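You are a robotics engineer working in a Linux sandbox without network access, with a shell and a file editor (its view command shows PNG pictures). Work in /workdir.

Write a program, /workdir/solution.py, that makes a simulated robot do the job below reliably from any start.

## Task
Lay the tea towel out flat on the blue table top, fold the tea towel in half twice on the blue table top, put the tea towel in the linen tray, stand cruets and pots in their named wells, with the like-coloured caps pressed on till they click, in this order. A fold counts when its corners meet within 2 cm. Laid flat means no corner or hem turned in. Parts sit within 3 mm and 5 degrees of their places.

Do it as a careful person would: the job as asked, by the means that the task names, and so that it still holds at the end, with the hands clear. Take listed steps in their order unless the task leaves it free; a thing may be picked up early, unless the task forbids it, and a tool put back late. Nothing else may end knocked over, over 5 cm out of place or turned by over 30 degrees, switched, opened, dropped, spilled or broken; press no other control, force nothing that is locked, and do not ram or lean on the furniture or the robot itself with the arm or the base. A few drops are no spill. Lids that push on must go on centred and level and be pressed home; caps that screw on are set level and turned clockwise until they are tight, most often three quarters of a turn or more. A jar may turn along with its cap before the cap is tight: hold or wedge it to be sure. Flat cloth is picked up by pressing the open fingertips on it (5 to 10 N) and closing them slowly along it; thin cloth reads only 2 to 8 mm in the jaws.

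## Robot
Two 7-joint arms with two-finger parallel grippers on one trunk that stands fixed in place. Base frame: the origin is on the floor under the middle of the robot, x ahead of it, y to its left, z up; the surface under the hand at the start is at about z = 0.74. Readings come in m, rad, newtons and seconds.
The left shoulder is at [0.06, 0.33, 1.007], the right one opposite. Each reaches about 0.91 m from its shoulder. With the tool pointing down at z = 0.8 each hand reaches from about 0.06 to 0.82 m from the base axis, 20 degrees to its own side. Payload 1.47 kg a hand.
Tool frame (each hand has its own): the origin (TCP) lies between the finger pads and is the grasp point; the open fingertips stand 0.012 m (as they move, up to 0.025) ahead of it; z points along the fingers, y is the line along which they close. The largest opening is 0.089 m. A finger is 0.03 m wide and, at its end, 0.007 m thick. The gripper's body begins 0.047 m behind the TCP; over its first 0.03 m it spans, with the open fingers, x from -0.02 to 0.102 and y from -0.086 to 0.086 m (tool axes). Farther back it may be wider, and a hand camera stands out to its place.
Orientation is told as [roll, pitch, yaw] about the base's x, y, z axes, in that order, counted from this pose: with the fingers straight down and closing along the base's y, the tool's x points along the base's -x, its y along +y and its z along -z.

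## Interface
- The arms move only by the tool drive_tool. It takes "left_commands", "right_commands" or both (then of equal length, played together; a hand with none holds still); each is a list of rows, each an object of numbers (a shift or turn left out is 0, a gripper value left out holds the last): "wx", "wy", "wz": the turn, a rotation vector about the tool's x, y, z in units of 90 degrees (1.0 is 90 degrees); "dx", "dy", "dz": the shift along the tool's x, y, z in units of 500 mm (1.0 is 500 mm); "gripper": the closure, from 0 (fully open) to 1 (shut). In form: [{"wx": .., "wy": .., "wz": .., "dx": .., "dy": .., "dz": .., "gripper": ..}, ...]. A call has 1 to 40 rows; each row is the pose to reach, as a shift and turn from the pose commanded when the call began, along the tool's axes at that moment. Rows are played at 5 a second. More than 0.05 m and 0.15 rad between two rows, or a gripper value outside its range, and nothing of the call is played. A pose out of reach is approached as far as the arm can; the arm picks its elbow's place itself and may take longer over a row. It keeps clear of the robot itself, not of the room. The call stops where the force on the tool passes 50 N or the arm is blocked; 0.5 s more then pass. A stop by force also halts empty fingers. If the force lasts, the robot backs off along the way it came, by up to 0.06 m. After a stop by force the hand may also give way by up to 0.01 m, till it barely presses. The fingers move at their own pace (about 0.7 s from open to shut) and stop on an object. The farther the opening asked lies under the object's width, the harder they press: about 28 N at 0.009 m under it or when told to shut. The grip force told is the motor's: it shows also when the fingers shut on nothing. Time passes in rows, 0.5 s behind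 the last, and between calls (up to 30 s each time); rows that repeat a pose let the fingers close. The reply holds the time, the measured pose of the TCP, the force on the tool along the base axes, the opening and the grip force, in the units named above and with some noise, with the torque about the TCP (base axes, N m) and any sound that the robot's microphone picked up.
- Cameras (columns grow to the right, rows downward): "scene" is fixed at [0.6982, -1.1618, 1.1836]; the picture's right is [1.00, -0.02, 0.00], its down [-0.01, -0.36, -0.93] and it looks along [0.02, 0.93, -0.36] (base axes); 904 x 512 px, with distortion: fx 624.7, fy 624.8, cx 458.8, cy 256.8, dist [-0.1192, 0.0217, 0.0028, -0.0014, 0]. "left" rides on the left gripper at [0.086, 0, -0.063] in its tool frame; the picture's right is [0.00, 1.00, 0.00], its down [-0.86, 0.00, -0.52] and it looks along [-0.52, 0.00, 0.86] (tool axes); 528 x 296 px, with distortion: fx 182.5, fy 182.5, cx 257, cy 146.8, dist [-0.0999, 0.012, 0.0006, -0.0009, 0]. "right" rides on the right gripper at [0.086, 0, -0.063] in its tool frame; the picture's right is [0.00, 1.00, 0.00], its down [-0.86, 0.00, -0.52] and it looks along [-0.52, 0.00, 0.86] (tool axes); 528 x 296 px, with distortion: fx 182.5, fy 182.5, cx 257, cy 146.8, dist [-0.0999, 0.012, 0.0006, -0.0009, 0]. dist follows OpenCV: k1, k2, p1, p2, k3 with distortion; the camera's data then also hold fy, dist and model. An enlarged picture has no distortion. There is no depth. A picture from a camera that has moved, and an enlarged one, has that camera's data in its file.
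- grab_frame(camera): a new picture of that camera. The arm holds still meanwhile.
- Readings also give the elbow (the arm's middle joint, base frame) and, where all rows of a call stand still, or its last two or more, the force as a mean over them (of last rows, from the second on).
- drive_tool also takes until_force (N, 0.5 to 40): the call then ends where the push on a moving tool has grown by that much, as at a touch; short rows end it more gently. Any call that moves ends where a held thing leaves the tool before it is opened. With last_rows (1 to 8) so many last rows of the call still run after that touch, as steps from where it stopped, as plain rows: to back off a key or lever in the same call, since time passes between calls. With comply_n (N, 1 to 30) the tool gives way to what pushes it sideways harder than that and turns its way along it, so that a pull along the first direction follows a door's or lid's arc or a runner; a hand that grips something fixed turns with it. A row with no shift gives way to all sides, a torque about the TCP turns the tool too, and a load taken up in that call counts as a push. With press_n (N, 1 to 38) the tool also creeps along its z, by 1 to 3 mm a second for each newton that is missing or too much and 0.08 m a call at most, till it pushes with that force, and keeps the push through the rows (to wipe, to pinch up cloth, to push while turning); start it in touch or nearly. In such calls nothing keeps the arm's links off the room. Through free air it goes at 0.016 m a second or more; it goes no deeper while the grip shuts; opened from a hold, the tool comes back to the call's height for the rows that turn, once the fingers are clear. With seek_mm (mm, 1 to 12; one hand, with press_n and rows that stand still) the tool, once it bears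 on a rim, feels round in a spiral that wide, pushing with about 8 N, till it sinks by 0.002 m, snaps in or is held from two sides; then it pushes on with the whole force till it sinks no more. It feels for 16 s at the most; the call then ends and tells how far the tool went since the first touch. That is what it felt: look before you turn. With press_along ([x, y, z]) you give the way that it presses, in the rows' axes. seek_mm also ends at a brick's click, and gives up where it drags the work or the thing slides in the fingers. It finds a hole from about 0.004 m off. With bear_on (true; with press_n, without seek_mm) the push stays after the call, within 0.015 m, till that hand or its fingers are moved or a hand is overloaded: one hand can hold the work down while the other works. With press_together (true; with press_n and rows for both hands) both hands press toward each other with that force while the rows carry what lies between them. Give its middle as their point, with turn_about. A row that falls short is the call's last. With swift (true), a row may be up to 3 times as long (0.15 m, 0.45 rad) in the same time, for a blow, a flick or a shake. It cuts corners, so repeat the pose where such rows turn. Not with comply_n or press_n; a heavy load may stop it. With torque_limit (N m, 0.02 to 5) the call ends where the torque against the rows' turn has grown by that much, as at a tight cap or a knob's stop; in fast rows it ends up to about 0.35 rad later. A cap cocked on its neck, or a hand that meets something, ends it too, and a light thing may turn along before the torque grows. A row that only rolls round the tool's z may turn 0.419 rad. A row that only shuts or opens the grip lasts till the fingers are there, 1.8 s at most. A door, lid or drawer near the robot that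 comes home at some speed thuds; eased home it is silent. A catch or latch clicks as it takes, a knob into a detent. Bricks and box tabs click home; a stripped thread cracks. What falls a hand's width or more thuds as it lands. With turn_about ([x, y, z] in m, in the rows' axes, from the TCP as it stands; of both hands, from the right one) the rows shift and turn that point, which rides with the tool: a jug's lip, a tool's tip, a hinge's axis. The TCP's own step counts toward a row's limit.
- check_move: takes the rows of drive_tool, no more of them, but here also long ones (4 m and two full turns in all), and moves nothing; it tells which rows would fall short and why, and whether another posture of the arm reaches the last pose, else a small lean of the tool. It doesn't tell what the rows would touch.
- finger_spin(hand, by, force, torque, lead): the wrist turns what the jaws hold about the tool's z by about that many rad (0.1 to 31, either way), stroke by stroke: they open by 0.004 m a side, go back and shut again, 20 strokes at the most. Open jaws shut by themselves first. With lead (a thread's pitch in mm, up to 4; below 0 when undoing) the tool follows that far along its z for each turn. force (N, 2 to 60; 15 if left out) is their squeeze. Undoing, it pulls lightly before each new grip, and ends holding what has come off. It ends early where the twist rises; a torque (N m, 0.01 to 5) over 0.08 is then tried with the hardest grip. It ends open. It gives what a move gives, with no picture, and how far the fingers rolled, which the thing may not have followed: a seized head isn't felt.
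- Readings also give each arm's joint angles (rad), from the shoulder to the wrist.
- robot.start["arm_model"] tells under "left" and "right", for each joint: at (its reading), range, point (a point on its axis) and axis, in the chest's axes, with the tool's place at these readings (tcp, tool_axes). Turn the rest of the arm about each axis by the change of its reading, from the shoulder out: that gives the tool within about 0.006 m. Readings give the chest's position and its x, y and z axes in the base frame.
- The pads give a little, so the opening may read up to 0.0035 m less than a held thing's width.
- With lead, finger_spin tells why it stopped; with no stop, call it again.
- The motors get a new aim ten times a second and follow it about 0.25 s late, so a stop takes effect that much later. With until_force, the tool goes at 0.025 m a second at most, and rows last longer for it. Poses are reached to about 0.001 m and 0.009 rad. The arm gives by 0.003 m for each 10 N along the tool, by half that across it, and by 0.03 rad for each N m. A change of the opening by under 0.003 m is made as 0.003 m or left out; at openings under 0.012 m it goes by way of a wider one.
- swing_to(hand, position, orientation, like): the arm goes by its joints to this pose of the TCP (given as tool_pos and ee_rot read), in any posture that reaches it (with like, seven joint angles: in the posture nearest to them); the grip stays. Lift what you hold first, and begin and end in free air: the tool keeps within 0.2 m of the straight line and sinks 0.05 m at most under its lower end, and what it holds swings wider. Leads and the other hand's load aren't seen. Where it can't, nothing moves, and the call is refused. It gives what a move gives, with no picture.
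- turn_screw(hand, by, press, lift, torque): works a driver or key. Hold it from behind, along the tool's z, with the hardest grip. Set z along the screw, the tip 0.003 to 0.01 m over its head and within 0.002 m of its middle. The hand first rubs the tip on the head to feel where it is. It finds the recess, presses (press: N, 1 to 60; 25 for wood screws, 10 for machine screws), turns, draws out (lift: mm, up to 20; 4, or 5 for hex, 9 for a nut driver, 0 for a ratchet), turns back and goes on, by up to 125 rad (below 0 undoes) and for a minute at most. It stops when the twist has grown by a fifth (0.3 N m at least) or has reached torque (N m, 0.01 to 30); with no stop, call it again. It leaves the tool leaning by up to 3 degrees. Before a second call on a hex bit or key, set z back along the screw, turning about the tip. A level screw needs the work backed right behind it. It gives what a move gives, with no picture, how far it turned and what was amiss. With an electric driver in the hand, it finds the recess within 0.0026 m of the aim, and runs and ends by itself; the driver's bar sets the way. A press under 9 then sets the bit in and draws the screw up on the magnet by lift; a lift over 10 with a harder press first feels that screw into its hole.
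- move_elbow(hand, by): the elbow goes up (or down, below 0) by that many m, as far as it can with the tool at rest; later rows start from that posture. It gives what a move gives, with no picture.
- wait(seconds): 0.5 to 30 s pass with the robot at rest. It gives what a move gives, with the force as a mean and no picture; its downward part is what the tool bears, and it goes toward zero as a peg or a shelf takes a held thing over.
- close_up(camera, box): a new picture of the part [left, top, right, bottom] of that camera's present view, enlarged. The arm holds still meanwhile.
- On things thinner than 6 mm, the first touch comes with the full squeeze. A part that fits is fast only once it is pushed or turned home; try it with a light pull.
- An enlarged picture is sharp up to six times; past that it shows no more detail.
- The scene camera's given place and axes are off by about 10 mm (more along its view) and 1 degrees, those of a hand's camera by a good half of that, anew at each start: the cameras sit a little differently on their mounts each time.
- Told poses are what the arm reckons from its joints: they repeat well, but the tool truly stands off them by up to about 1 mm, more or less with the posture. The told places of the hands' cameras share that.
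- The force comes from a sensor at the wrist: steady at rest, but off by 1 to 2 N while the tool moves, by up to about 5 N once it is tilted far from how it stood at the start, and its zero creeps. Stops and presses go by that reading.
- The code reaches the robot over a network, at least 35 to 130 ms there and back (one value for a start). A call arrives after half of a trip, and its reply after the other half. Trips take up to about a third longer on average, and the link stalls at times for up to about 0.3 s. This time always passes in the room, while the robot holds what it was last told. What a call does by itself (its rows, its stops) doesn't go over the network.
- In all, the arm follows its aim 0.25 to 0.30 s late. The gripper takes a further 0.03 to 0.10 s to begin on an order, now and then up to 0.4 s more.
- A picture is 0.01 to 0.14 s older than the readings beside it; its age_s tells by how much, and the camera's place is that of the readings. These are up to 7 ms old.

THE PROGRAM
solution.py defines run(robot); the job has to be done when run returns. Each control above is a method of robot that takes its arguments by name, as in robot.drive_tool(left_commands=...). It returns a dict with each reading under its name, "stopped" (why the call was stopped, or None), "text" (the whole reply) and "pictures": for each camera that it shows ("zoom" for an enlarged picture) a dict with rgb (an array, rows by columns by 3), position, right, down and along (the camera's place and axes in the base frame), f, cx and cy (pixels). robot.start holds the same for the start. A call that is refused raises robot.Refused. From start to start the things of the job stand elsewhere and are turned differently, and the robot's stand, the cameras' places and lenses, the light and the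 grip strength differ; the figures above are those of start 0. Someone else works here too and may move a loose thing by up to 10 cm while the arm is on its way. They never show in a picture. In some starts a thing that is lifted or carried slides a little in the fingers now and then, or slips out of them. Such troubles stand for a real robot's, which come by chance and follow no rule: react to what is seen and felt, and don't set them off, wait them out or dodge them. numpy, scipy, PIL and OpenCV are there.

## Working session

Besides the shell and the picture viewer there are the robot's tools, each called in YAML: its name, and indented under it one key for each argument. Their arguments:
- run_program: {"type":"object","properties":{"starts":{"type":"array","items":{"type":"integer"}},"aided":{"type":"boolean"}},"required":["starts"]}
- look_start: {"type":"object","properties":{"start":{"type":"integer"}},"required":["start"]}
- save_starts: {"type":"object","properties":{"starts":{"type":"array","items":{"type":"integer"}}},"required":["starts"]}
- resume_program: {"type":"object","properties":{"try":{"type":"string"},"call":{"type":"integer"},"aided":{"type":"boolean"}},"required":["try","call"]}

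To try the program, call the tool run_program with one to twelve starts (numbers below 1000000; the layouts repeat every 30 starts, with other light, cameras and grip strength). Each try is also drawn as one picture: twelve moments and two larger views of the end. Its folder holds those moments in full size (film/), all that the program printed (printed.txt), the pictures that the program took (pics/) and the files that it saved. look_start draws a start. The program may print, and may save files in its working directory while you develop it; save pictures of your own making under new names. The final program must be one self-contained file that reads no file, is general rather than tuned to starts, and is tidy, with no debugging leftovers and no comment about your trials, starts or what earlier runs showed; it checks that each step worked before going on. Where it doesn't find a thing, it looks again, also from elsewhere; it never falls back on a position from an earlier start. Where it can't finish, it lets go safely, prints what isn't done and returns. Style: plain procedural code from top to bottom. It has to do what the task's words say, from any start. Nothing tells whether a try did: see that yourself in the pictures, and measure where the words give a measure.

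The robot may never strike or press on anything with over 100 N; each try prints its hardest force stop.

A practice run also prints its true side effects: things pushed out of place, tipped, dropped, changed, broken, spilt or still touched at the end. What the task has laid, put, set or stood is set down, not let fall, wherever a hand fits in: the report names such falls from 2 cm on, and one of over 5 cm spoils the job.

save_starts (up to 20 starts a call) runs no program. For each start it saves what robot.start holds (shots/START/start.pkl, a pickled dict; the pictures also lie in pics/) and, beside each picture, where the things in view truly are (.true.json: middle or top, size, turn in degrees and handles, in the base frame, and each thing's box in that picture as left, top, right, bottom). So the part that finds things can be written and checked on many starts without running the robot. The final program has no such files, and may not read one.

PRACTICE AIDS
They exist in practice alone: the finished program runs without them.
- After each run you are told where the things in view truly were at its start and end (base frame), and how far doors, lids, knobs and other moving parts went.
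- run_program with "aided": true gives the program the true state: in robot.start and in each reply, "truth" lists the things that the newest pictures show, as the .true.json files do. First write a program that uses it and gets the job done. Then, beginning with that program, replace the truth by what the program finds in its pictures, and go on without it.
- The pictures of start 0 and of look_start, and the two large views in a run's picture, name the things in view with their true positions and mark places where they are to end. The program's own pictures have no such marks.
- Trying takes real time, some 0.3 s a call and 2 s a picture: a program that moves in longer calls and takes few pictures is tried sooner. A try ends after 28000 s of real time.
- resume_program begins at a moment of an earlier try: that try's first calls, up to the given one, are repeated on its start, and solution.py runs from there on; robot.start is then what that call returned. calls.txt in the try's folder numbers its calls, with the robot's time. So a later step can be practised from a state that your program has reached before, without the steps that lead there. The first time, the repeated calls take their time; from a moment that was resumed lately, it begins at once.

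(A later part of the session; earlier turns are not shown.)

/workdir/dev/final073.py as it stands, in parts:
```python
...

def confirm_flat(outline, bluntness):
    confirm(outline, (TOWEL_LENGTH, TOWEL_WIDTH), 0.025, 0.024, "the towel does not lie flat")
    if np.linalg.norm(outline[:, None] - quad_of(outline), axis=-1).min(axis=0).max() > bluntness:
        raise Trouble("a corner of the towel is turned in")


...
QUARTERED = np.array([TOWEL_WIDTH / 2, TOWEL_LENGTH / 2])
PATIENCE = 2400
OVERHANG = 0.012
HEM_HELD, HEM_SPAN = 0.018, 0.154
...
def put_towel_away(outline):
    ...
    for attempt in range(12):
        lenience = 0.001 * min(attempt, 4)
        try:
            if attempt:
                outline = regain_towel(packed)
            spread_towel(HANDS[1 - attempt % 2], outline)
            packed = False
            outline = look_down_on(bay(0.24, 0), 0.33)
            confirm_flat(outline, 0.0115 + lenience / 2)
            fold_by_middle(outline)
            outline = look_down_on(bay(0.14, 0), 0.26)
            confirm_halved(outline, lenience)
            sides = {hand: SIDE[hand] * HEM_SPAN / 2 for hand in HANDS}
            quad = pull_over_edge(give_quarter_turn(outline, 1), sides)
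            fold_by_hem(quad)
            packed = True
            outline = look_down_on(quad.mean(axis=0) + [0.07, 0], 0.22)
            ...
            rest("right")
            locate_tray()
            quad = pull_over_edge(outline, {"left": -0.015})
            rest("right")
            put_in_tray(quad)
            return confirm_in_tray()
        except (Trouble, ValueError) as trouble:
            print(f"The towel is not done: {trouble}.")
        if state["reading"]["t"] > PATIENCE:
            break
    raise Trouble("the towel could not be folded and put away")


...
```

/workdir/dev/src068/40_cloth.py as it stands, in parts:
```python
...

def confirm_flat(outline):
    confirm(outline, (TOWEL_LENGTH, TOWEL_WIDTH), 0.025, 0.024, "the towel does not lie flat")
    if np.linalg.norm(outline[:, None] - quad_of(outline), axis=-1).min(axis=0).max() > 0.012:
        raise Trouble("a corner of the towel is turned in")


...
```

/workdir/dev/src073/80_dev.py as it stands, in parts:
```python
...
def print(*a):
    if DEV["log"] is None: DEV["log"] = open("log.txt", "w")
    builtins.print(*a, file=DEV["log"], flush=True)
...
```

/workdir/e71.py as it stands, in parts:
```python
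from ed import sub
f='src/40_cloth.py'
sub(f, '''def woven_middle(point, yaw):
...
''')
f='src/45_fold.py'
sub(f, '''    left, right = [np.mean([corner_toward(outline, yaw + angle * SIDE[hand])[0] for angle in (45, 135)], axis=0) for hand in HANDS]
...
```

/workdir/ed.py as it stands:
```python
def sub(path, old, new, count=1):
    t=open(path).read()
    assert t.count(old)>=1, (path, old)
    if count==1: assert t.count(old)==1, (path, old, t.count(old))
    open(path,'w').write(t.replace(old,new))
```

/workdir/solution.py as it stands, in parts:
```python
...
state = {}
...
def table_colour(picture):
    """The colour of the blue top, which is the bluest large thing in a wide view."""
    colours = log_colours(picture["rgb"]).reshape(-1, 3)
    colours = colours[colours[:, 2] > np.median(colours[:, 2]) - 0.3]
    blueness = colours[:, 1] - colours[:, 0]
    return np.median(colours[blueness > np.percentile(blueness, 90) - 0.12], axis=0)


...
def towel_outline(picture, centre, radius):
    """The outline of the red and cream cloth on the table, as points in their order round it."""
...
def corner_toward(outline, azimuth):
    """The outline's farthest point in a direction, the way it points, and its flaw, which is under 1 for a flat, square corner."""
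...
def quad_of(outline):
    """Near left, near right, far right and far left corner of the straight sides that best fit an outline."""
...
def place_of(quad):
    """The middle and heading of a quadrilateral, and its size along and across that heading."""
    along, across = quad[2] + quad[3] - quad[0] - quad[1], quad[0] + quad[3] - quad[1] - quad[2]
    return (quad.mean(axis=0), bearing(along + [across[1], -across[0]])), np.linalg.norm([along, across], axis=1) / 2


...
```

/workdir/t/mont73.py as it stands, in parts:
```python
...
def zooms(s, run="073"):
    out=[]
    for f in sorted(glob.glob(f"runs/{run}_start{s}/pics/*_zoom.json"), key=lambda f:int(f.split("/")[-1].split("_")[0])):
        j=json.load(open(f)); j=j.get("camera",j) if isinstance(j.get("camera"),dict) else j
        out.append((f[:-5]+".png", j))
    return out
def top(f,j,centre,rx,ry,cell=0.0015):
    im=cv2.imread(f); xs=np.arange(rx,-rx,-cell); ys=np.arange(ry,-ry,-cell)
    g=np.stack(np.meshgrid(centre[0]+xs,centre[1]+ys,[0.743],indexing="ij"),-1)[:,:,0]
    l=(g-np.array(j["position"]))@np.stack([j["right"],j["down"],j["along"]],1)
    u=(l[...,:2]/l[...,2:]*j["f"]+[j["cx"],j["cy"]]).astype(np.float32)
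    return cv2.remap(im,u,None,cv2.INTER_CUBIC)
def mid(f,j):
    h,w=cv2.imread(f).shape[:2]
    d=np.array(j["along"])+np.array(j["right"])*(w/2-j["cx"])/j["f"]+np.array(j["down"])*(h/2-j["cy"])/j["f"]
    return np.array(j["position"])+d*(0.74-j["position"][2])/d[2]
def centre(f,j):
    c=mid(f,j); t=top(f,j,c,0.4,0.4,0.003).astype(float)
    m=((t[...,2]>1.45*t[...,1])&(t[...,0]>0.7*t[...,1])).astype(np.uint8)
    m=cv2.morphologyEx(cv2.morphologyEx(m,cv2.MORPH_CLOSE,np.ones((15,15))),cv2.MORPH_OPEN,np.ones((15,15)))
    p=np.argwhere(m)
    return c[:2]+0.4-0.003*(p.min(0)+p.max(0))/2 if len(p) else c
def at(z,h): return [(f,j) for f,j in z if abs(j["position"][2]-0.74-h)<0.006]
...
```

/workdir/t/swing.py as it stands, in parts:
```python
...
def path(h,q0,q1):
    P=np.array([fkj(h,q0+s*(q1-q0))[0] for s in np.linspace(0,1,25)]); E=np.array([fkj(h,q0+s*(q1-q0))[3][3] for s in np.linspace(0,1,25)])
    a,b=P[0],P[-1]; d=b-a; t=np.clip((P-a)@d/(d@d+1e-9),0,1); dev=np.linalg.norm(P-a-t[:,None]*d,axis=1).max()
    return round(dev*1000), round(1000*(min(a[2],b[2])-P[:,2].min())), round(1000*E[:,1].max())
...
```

View /workdir/m73_flat.png

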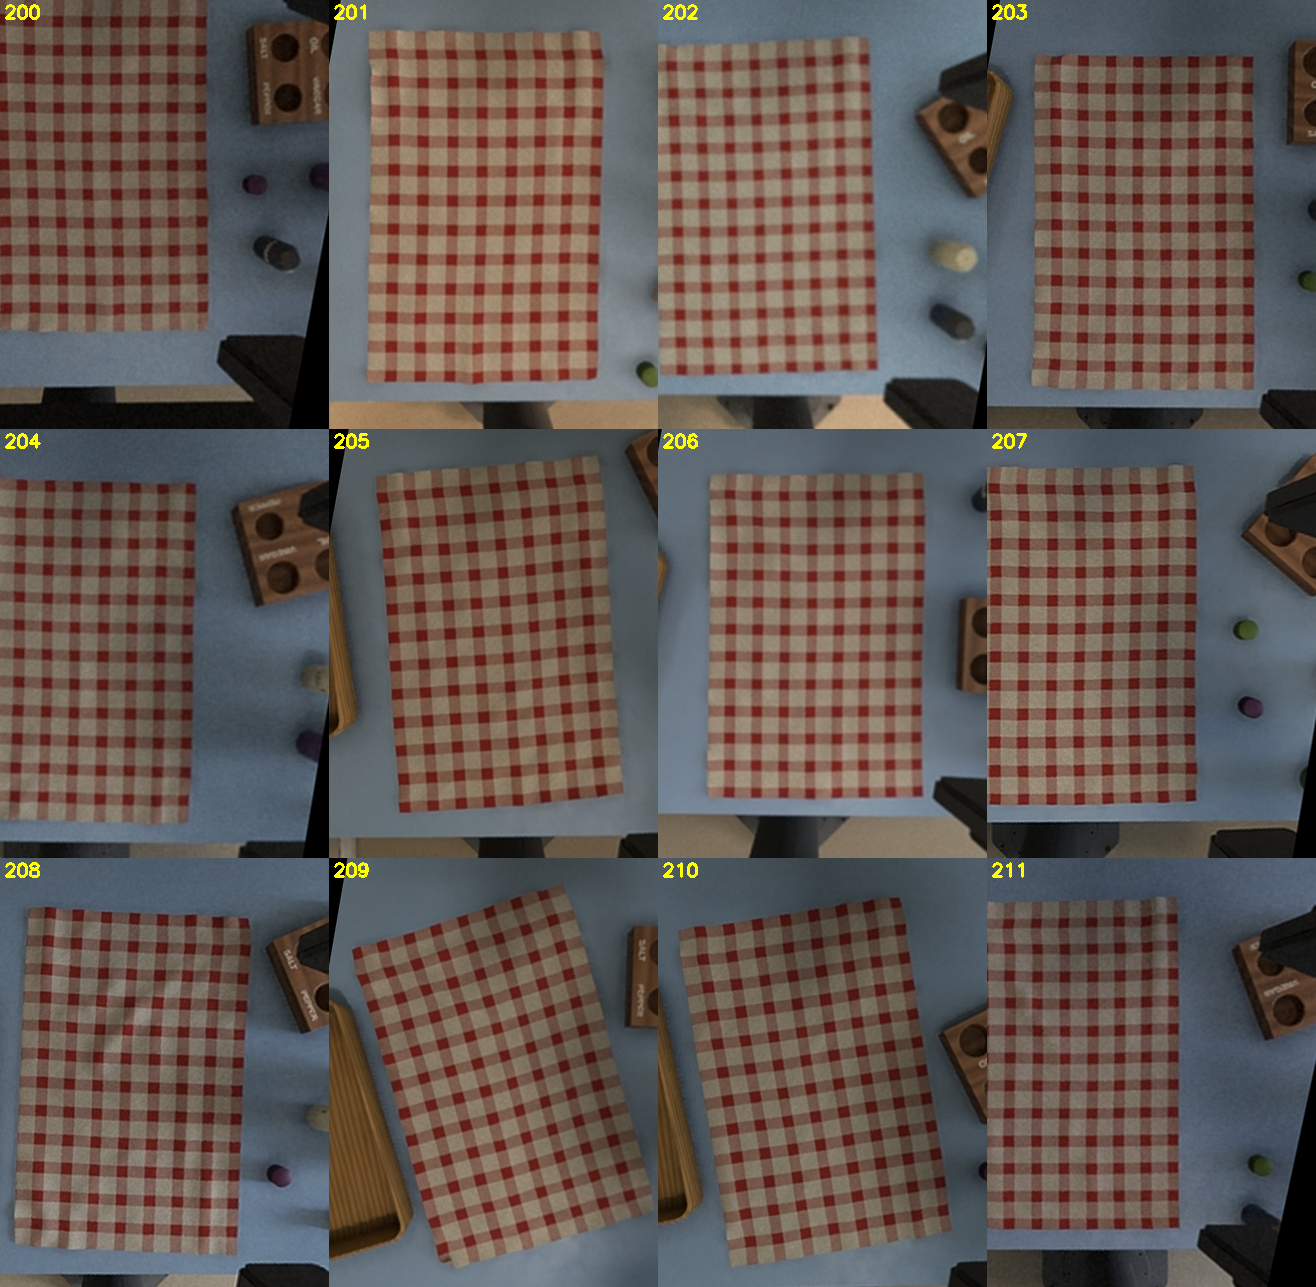

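View /workdir/m73_tray.png

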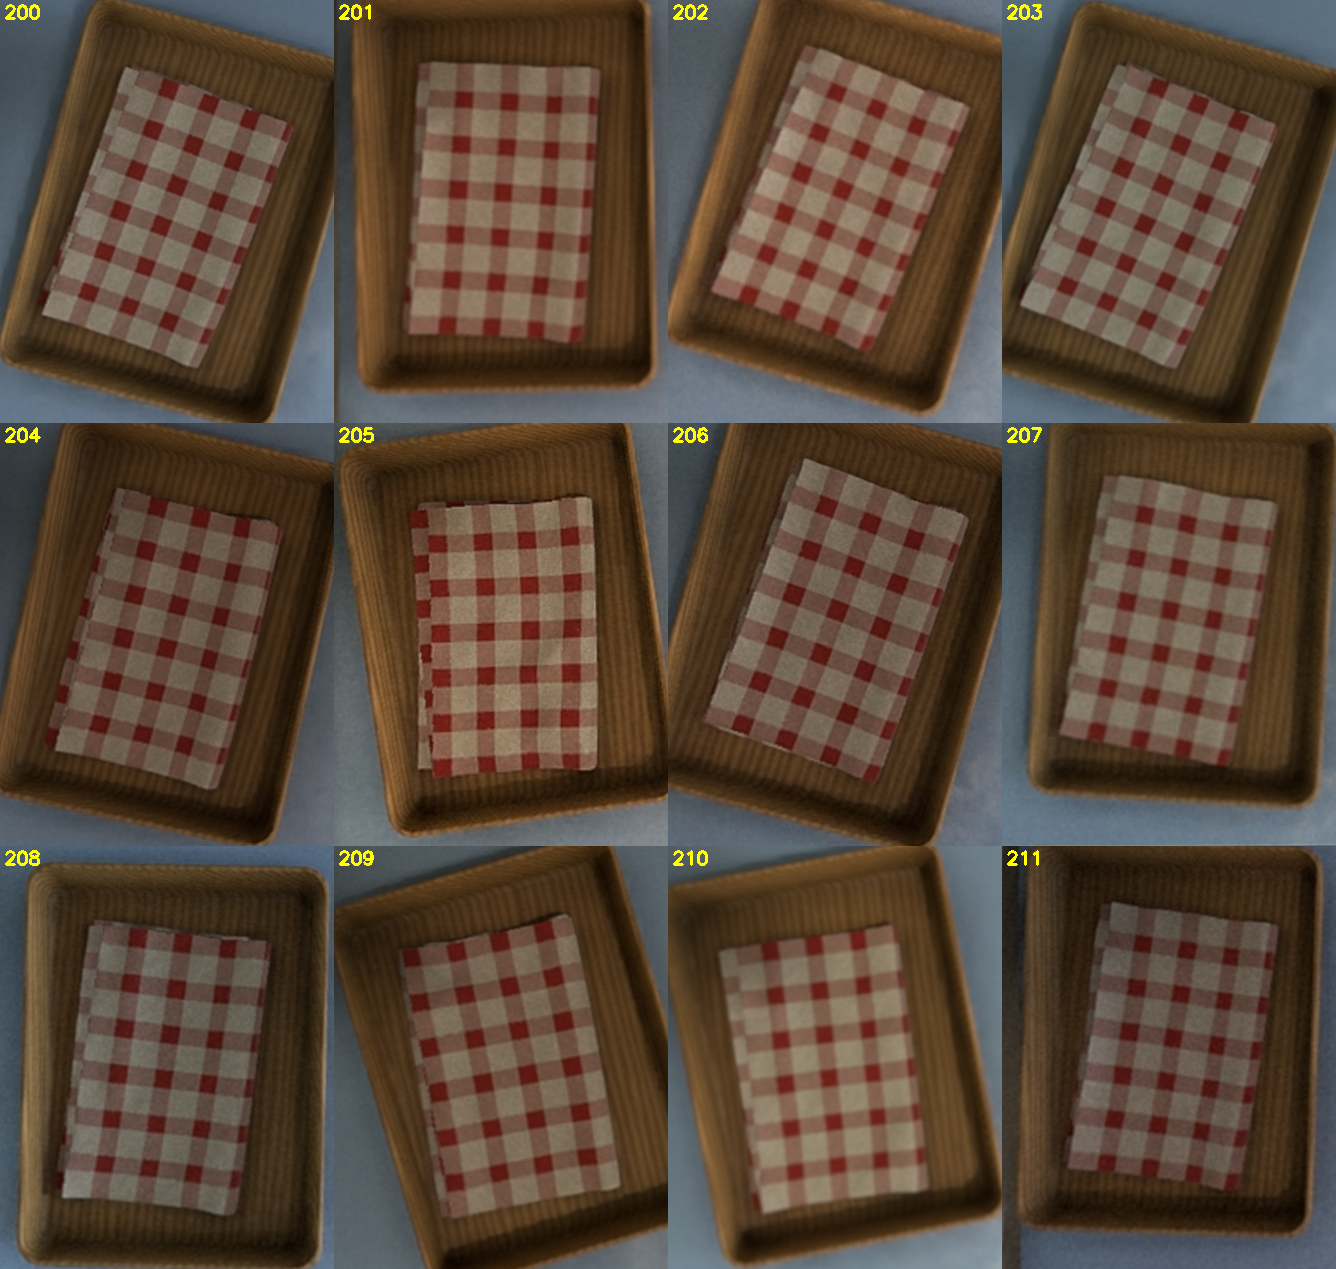

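```bash
cd /workdir && cat > t/mont73b.py <<'EOF'
import sys; sys.path.insert(0,"t")
from mont73 import *
tiles=[]
for s in (200,202,204,207,211):
    f,j=at(zooms(s),0.462)[-1]; t=top(f,j,centre(f,j)+[0.01,0.07],0.32,0.26,0.0016); cv2.putText(t,str(s),(4,18),0,0.6,(0,255,255),2); tiles.append(t)
L=at(zooms(209),0.462); print(len(L))
for k,(f,j) in enumerate(L):
    t=top(f,j,np.array([0.62,-0.04]),0.32,0.26,0.0016); cv2.putText(t,"209/%d"%k,(4,18),0,0.6,(0,255,255),2); tiles.append(t)
while len(tiles)%4: tiles.append(tiles[0]*0)
cv2.imwrite("m73_b.png",np.vstack([np.hstack(tiles[i:i+4]) for i in range(0,len(tiles),4)]))
EOF
python3 t/mont73b.py
```

```text
7
```

View /workdir/m73_b.png

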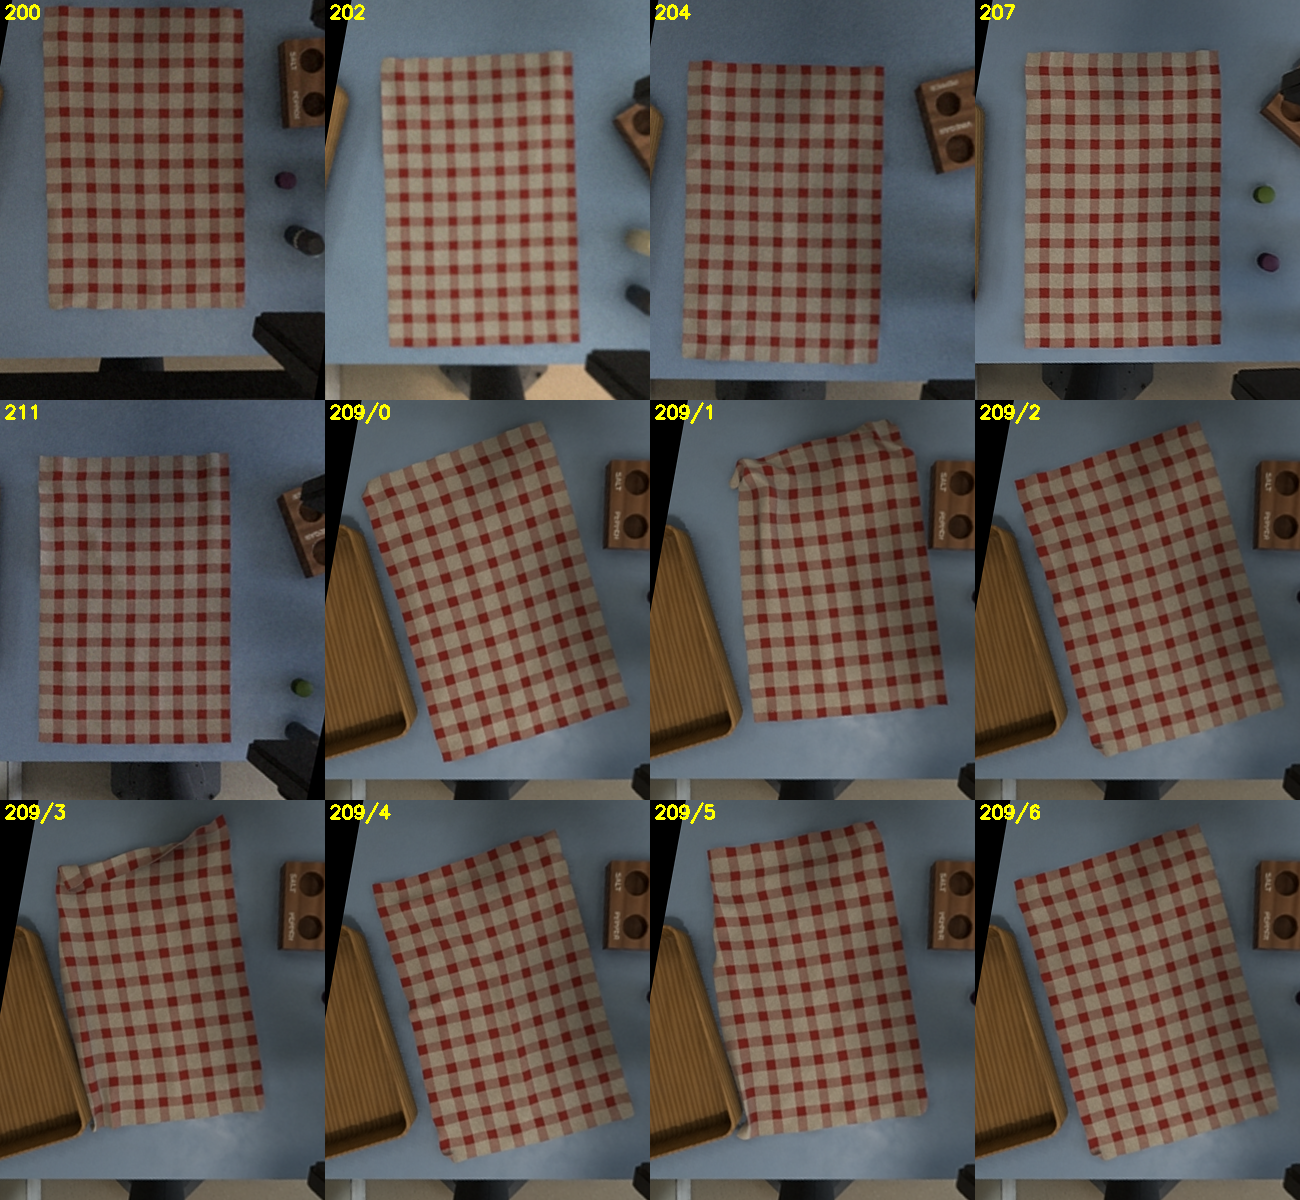

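```bash
cd /workdir && cat > t/replay73.py <<'EOF'
import sys; sys.path.insert(0,"t"); sys.path.insert(0,".")
from mont73 import *
import solution as S
def load(f,j,hand,gap=0.089):
    p={k:(np.array(v) if isinstance(v,list) else v) for k,v in j.items()}
    p.update(rgb=cv2.imread(f)[...,::-1].copy(),hand=hand,gap=gap); return p
ST={200:(0.662,-0.324,3),201:(0.701,-0.252,-154),202:(0.709,-0.262,-57),203:(0.776,-0.298,-91),204:(0.796,-0.338,105),205:(0.789,-0.238,-65),206:(0.533,-0.343,-2),207:(0.792,-0.418,49),208:(0.71,-0.311,-157),209:(0.765,-0.285,178),210:(0.701,-0.28,-64),211:(0.773,-0.218,110)}
for s in range(200,212):
    f=sorted(glob.glob(f"runs/073_start{s}/pics/*_right.png"))
    f=[x for x in f if not x.split("/")[-1].startswith("000")][0]
    S.state.update(mount={"right":np.zeros(6)},blue={"right":S.table_colour(dict(rgb=cv2.imread(f)[...,::-1].copy()))},table=(np.array([0.2,-0.6]),np.array([1.1,0.6])),stand=(np.array(ST[s][:2]),ST[s][2]),bay=(np.zeros(2),16 if s==209 else 0))
    for f,j in at(zooms(s),0.462):
        try:
            o=S.towel_outline(load(f,j,"right"),mid(f,j)[:2],0.43); q=S.quad_of(o)
            print(s,np.round(1000*np.linalg.norm(o[:,None]-q,axis=-1).min(axis=0),1),np.round(1000*S.place_of(q)[1]),[round(S.corner_toward(o,S.state["bay"][1]+a)[2],1) for a in (135,-135,-45,45)])
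        except Exception as e: print(s,e)
EOF
python3 t/replay73.py; head -3 runs/073_start200/calls.txt; ls runs/073_start200
```

```text
200 [1.5 4.5 6.6 4.5] [480. 316.] [np.float64(0.6), np.float64(0.7), np.float64(1.0), np.float64(0.5)]
201 [2.  5.2 6.3 0.7] [489. 322.] [np.float64(0.7), np.float64(0.6), np.float64(0.9), np.float64(0.8)]
202 [3.9 6.2 3.  3. ] [462. 305.] [np.float64(0.7), np.float64(1.2), np.float64(0.9), np.float64(0.7)]
203 [4.5 1.1 1.6 5.5] [463. 307.] [np.float64(0.6), np.float64(0.7), np.float64(0.9), np.float64(0.7)]
203 [2.5 4.8 1.1 7.3] [464. 305.] [np.float64(0.5), np.float64(0.7), np.float64(0.6), np.float64(0.6)]
203 [4.3 2.9 4.  1.5] [466. 305.] [np.float64(0.5), np.float64(1.0), np.float64(0.9), np.float64(1.2)]
204 [3.  6.9 3.9 4. ] [475. 313.] [np.float64(0.5), np.float64(1.2), np.float64(1.2), np.float64(0.7)]
205 [4.3 3.1 6.  3.1] [473. 312.] [np.float64(1.0), np.float64(1.0), np.float64(0.7), np.float64(0.8)]
205 [4.1 3.9 3.6 2.3] [475. 312.] [np.float64(0.5), np.float64(0.7), np.float64(0.8), np.float64(0.9)]
206 [2.7 4.6 3.6 1.6] [452. 298.] [np.float64(0.7), np.float64(0.8), np.float64(0.7), np.float64(0.4)]
207 [3.  4.9 4.5 1.8] [469. 310.] [np.float64(0.7), np.float64(0.7), np.float64(0.9), np.float64(0.5)]
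208 [5.6 1.6 7.1 3.5] [472. 313.] [np.float64(0.7), np.float64(1.0), np.float64(1.4), np.float64(0.6)]
209 [ 5.1  0.9  9.1 10.4] [473. 311.] [np.float64(1.2), np.float64(1.2), np.float64(0.8), np.float64(1.5)]
209 [ 6.6  5.1 26.7  3.5] [443. 301.] [np.float64(1.0), np.float64(1.1), np.float64(2.1), np.float64(3.1)]
209 [13.7  3.   6.8  1.4] [471. 312.] [np.float64(1.3), np.float64(0.8), np.float64(0.6), np.float64(1.2)]
209 [ 1.8  5.9  1.  16. ] [437. 288.] [np.float64(1.5), np.float64(1.2), np.float64(2.9), np.float64(1.0)]
209 [11.7  3.6  5.5  3.3] [467. 308.] [np.float64(1.3), np.float64(2.5), np.float64(1.5), np.float64(0.8)]
209 [ 5.1 10.1 12.3  5. ] [468. 300.] [np.float64(3.8), np.float64(1.2), np.float64(1.2), np.float64(1.0)]
209 [12.9  6.8  6.3  1.1] [472. 312.] [np.float64(1.4), np.float64(0.8), np.float64(1.3), np.float64(1.0)]
210 [3.3 7.4 6.8 3.7] [477. 315.] [np.float64(0.5), np.float64(1.4), np.float64(1.3), np.float64(0.7)]
211 [4.2 6.6 1.3 1.5] [459. 305.] [np.float64(0.9), np.float64(1.0), np.float64(0.9), np.float64(0.5)]
1 3.1 s swing_to
2 6.9 s swing_to
3 9.1 s drive_tool
calls.txt
film
film.png
pics
printed.txt
solution.py
```

```bash
cd /workdir && cat > t/items73.py <<'EOF'
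import sys; sys.path.insert(0,"t")
from mont73 import *
rows=[]
for s in (200,204,207,205,211):
    z=zooms(s); last=z.index(at(z,0.45)[-1]); first=[k for k,(f,j) in enumerate(z) if abs(j["position"][2]-0.74-0.45)<0.006][0]
    ex=[(k,f,j) for k,(f,j) in enumerate(z) if abs(j["position"][2]-0.74-0.27)<0.004 and k>26]
    print(s,[(k-last,np.round(mid(f,j)[:2],3).tolist()) for k,f,j in ex])
    t=[]
    for k,f,j in ex:
        im=top(f,j,mid(f,j),0.11,0.11,0.0018); cv2.putText(im,"%d:%d"%(s,k-last),(2,12),0,0.4,(0,255,255),1); t.append(im)
    t=(t+[t[0]*0]*22)[:22]; rows+= [np.hstack(t[:11])]+([np.hstack(t[11:])] if len(ex)>11 else [])
cv2.imwrite("m73_i.png",np.vstack(rows))
EOF
python3 t/items73.py
```

```text
200 [(-18, [0.43, -0.309]), (-16, [0.455, -0.188]), (-14, [0.445, -0.119]), (2, [0.41, -0.385]), (5, [0.454, -0.282]), (8, [0.5, -0.457]), (11, [0.548, -0.367]), (14, [0.316, -0.316]), (17, [0.316, -0.317]), (20, [0.675, -0.013]), (23, [0.538, -0.263])]
204 [(-14, [0.571, -0.254]), (2, [0.623, -0.375]), (5, [0.627, -0.376]), (8, [0.623, -0.513]), (11, [0.56, -0.455]), (14, [0.53, -0.373]), (17, [0.44, -0.403]), (20, [0.511, -0.547])]
207 [(-18, [0.639, -0.366]), (-16, [0.457, -0.225]), (-14, [0.614, -0.269]), (2, [0.561, -0.544]), (5, [0.564, -0.547]), (8, [0.694, -0.082]), (11, [0.599, -0.445]), (14, [0.677, -0.514]), (17, [0.459, -0.425]), (20, [0.559, -0.324]), (23, [0.666, -0.318])]
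205 [(-22, [0.401, -0.228]), (2, [0.364, -0.3]), (5, [0.538, -0.33]), (8, [0.448, -0.358]), (11, [0.656, 0.025]), (14, [0.53, -0.404]), (17, [0.657, 0.025]), (20, [0.34, -0.467]), (23, [0.341, -0.466]), (24, [0.611, -0.021]), (25, [0.475, -0.012]), (26, [0.522, 0.024]), (27, [0.476, -0.012]), (28, [0.521, 0.024]), (29, [0.475, -0.013]), (30, [0.522, 0.022]), (33, [0.481, -0.25])]
211 [(2, [0.789, -0.398]), (5, [0.438, -0.159]), (8, [0.493, -0.372]), (11, [0.603, -0.367]), (14, [0.514, -0.165]), (17, [0.577, -0.436]), (20, [0.577, -0.436]), (21, [0.654, -0.298])]
```

View /workdir/m73_i.png

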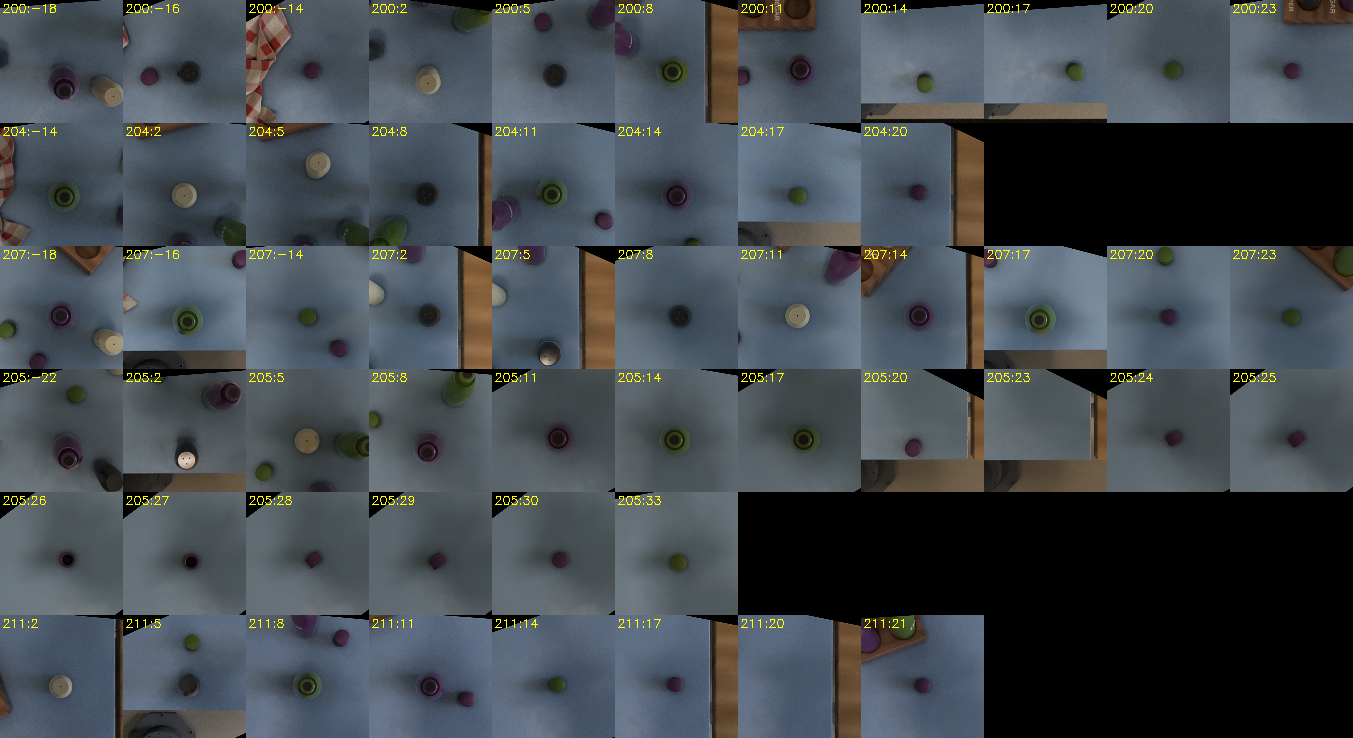

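```bash
cd /workdir && cat > /tmp/e4.py <<'EOF'
from ed import sub
c,f="src/40_cloth.py","src/45_fold.py"
sub(c,"def confirm_flat(outline, bluntness):","def confirm_flat(outline):")
sub(c,".min(axis=0).max() > bluntness:",".min(axis=0).max() > 0.011:")
sub(f,"confirm_flat(outline, 0.0115 + lenience / 2)","confirm_flat(outline)")
sub(f,"PATIENCE = 2400\n","")
sub(f,'''        if state["reading"]["t"] > PATIENCE:
            break
''','')
EOF
PYTHONPATH=. python3 /tmp/e4.py && python3 build.py final 10 20 30 35 40 45 50 60 && python3 undef.py; diff dev/final073.py solution.py; sed -i 's/^            print(s,np.round.*$/            S.TOWEL_LENGTH,S.TOWEL_WIDTH=np.array([0.477,0.317])*(S.place_of(q)[1][1]\/0.314 if s!=209 else 1); S.confirm_flat(o); print(s,"flat")/' t/replay73.py; python3 t/replay73.py | tr '\n' ';'; cp solution.py dev/final074.py; echo
```

```text
1972 lines
unused ['run']
884c884
< def confirm_flat(outline, bluntness):
---
> def confirm_flat(outline):
886c886
<     if np.linalg.norm(outline[:, None] - quad_of(outline), axis=-1).min(axis=0).max() > bluntness:
---
>     if np.linalg.norm(outline[:, None] - quad_of(outline), axis=-1).min(axis=0).max() > 0.011:
1307d1306
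< PATIENCE = 2400
1506c1505
<             confirm_flat(outline, 0.0115 + lenience / 2)
---
>             confirm_flat(outline)
1525,1526d1523
<         if state["reading"]["t"] > PATIENCE:
<             break
200 flat;201 flat;202 flat;203 flat;203 flat;203 flat;204 flat;205 flat;205 flat;206 flat;207 flat;208 flat;209 flat;209 the towel does not lie flat;209 a corner of the towel is turned in;209 the towel does not lie flat;209 a corner of the towel is turned in;209 the towel does not lie flat;209 a corner of the towel is turned in;210 flat;211 flat;
```

run_program:
  starts: [212,213]

```text
start 212: the program ran to its end; ended at 1021 s after 512 calls; force stops 0; side effects: none; picture: runs/074_start212/film.png
truly, at the start (base frame, m): tea towel middle [0.581, -0.034, 0.762], its own corners [[0.698, -0.042, 0.741], [0.631, 0.011, 0.741], [0.455, -0.114, 0.741], [0.541, -0.016, 0.796]], 19% lying open; blue table top top [0.68, 0.0, 0.74], turned 90.0 degrees; linen tray top [0.63, 0.384, 0.745], turned 176.0 degrees; wooden cruet stand middle [0.738, -0.421, 0.752], turned 144.0 degrees; oil cruet middle [0.618, -0.153, 0.791], turned -157.0 degrees; vinegar cruet middle [0.442, -0.494, 0.791], turned 171.0 degrees; salt pot middle [0.415, -0.425, 0.77], turned 157.0 degrees; pepper pot middle [0.45, -0.314, 0.77], turned -113.0 degrees; green cruet cap middle [0.458, -0.241, 0.75], turned -139.0 degrees; purple cruet cap middle [0.523, -0.406, 0.75], turned 154.0 degrees; linen tray middle [0.63, 0.384, 0.765], turned 176.0 degrees
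truly, at the end (base frame, m): tea towel middle [0.628, 0.397, 0.749], its own corners [[0.748, 0.449, 0.754], [0.751, 0.457, 0.746], [0.752, 0.455, 0.752], [0.748, 0.463, 0.752]], 26% lying open; blue table top top [0.68, 0.0, 0.74], turned 90.0 degrees; linen tray top [0.63, 0.384, 0.745], turned 176.0 degrees; wooden cruet stand middle [0.739, -0.421, 0.752], turned 144.0 degrees; oil cruet middle [0.741, -0.473, 0.798], turned 171.0 degrees; vinegar cruet middle [0.688, -0.434, 0.798], turned -174.0 degrees; salt pot middle [0.783, -0.417, 0.777], turned 170.0 degrees; pepper pot middle [0.731, -0.378, 0.777], turned 32.0 degrees; green cruet cap middle [0.741, -0.473, 0.847], turned -172.0 degrees; purple cruet cap middle [0.688, -0.434, 0.847], turned 152.0 degrees; red thumb nut middle [0.47, -0.64, 0.748], turned 90.0 degrees; silver trough middle [0.45, -0.703, 0.748], turned -90.0 degrees; linen tray middle [0.63, 0.384, 0.765], turned 176.0 degrees; red thumb nut middle [0.56, -0.64, 0.748], turned 90.0 degrees
The towel is not done: the towel's opposite corners were not found.
The job is done.

start 213: the program ran to its end; ended at 867 s after 435 calls; force stops 0; side effects: none; picture: runs/074_start213/film.png
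truly, at the start (base frame, m): tea towel middle [0.542, 0.002, 0.76], its own corners [[0.653, 0.053, 0.742], [0.556, 0.077, 0.741], [0.479, -0.133, 0.744], [0.497, 0.016, 0.758]], 19% lying open; blue table top top [0.73, 0.0, 0.74], turned 90.0 degrees; linen tray top [0.672, 0.352, 0.745], turned -157.0 degrees; wooden cruet stand middle [0.814, -0.314, 0.752], turned -67.0 degrees; oil cruet middle [0.555, -0.322, 0.791], turned -89.0 degrees; vinegar cruet middle [0.535, -0.169, 0.791], turned -104.0 degrees; salt pot middle [0.416, -0.474, 0.77], turned 164.0 degrees; pepper pot middle [0.611, -0.409, 0.77], turned 161.0 degrees; green cruet cap middle [0.682, -0.153, 0.75], turned 85.0 degrees; purple cruet cap middle [0.518, -0.236, 0.75], turned 163.0 degrees; linen tray middle [0.672, 0.352, 0.765], turned -157.0 degrees
truly, at the end (base frame, m): tea towel middle [0.664, 0.361, 0.748], its own corners [[0.75, 0.468, 0.748], [0.747, 0.469, 0.748], [0.749, 0.461, 0.753], [0.749, 0.468, 0.746]], 26% lying open; blue table top top [0.73, 0.0, 0.74], turned 90.0 degrees; linen tray top [0.672, 0.352, 0.745], turned -157.0 degrees; wooden cruet stand middle [0.814, -0.313, 0.752], turned -67.0 degrees; oil cruet middle [0.839, -0.266, 0.798], turned -119.0 degrees; vinegar cruet middle [0.864, -0.327, 0.798], turned -119.0 degrees; salt pot middle [0.774, -0.293, 0.777], turned 148.0 degrees; pepper pot middle [0.8, -0.354, 0.777], turned 175.0 degrees; green cruet cap middle [0.839, -0.266, 0.847], turned 74.0 degrees; purple cruet cap middle [0.864, -0.327, 0.847], turned 146.0 degrees; red thumb nut middle [0.52, -0.64, 0.748], turned 90.0 degrees; silver trough middle [0.5, -0.703, 0.748], turned -90.0 degrees; linen tray middle [0.672, 0.352, 0.765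], turned -157.0 degrees
The job is done.
```

```bash
cd /workdir; cmp solution.py dev/final074.py && cat > t/mont74.py <<'EOF'
import sys; sys.path.insert(0,"t")
from mont73 import *
rows=[]
for s in (212,213):
    z=zooms(s,"074"); t=[]
    for h,k in ((0.462,-1),(0.364,-1),(0.45,-1)):
        f,j=at(z,h)[k]; im=top(f,j,mid(f,j),0.36,0.3,0.0016); cv2.putText(im,str(s),(4,18),0,0.6,(0,255,255),2); t.append(im)
    rows.append(np.hstack(t))
cv2.imwrite("m74.png",np.vstack(rows))
EOF
python3 t/mont74.py
```

```text
(no output)
```

View /workdir/m74.png

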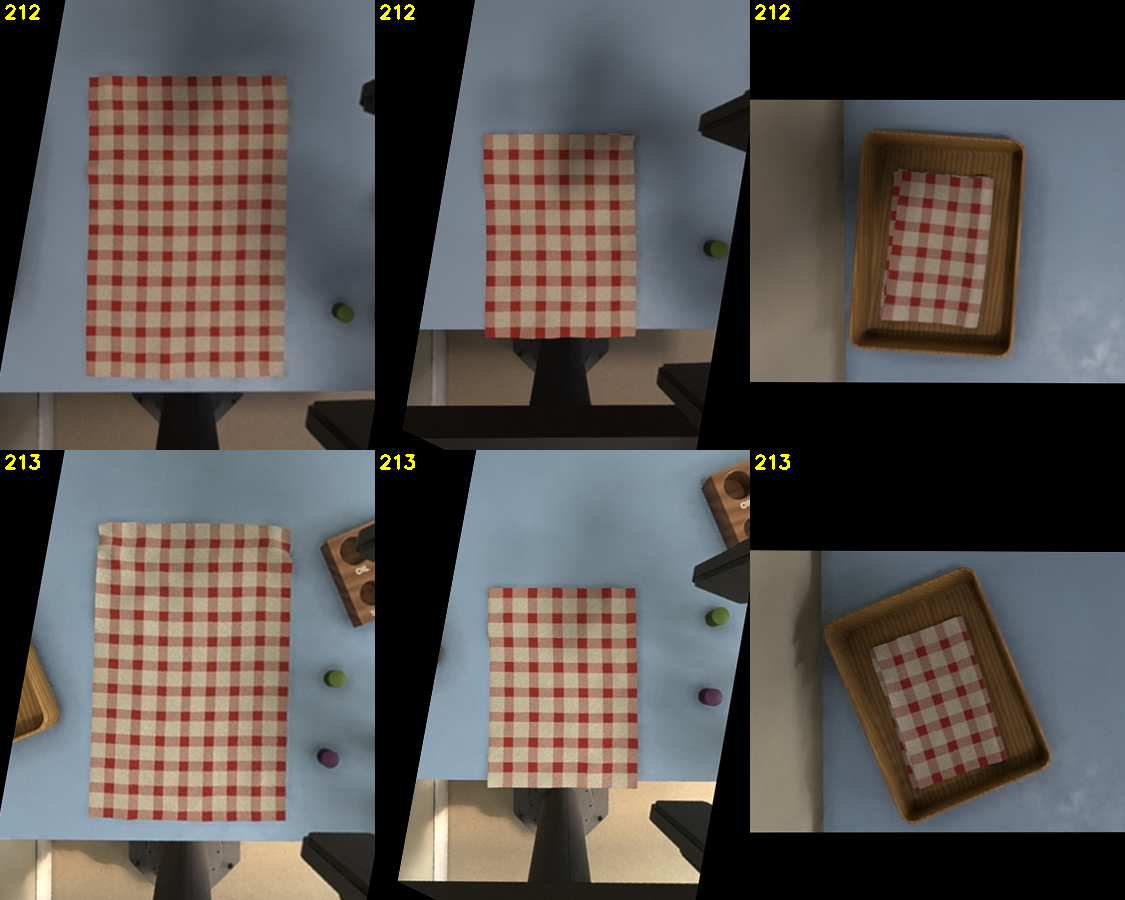

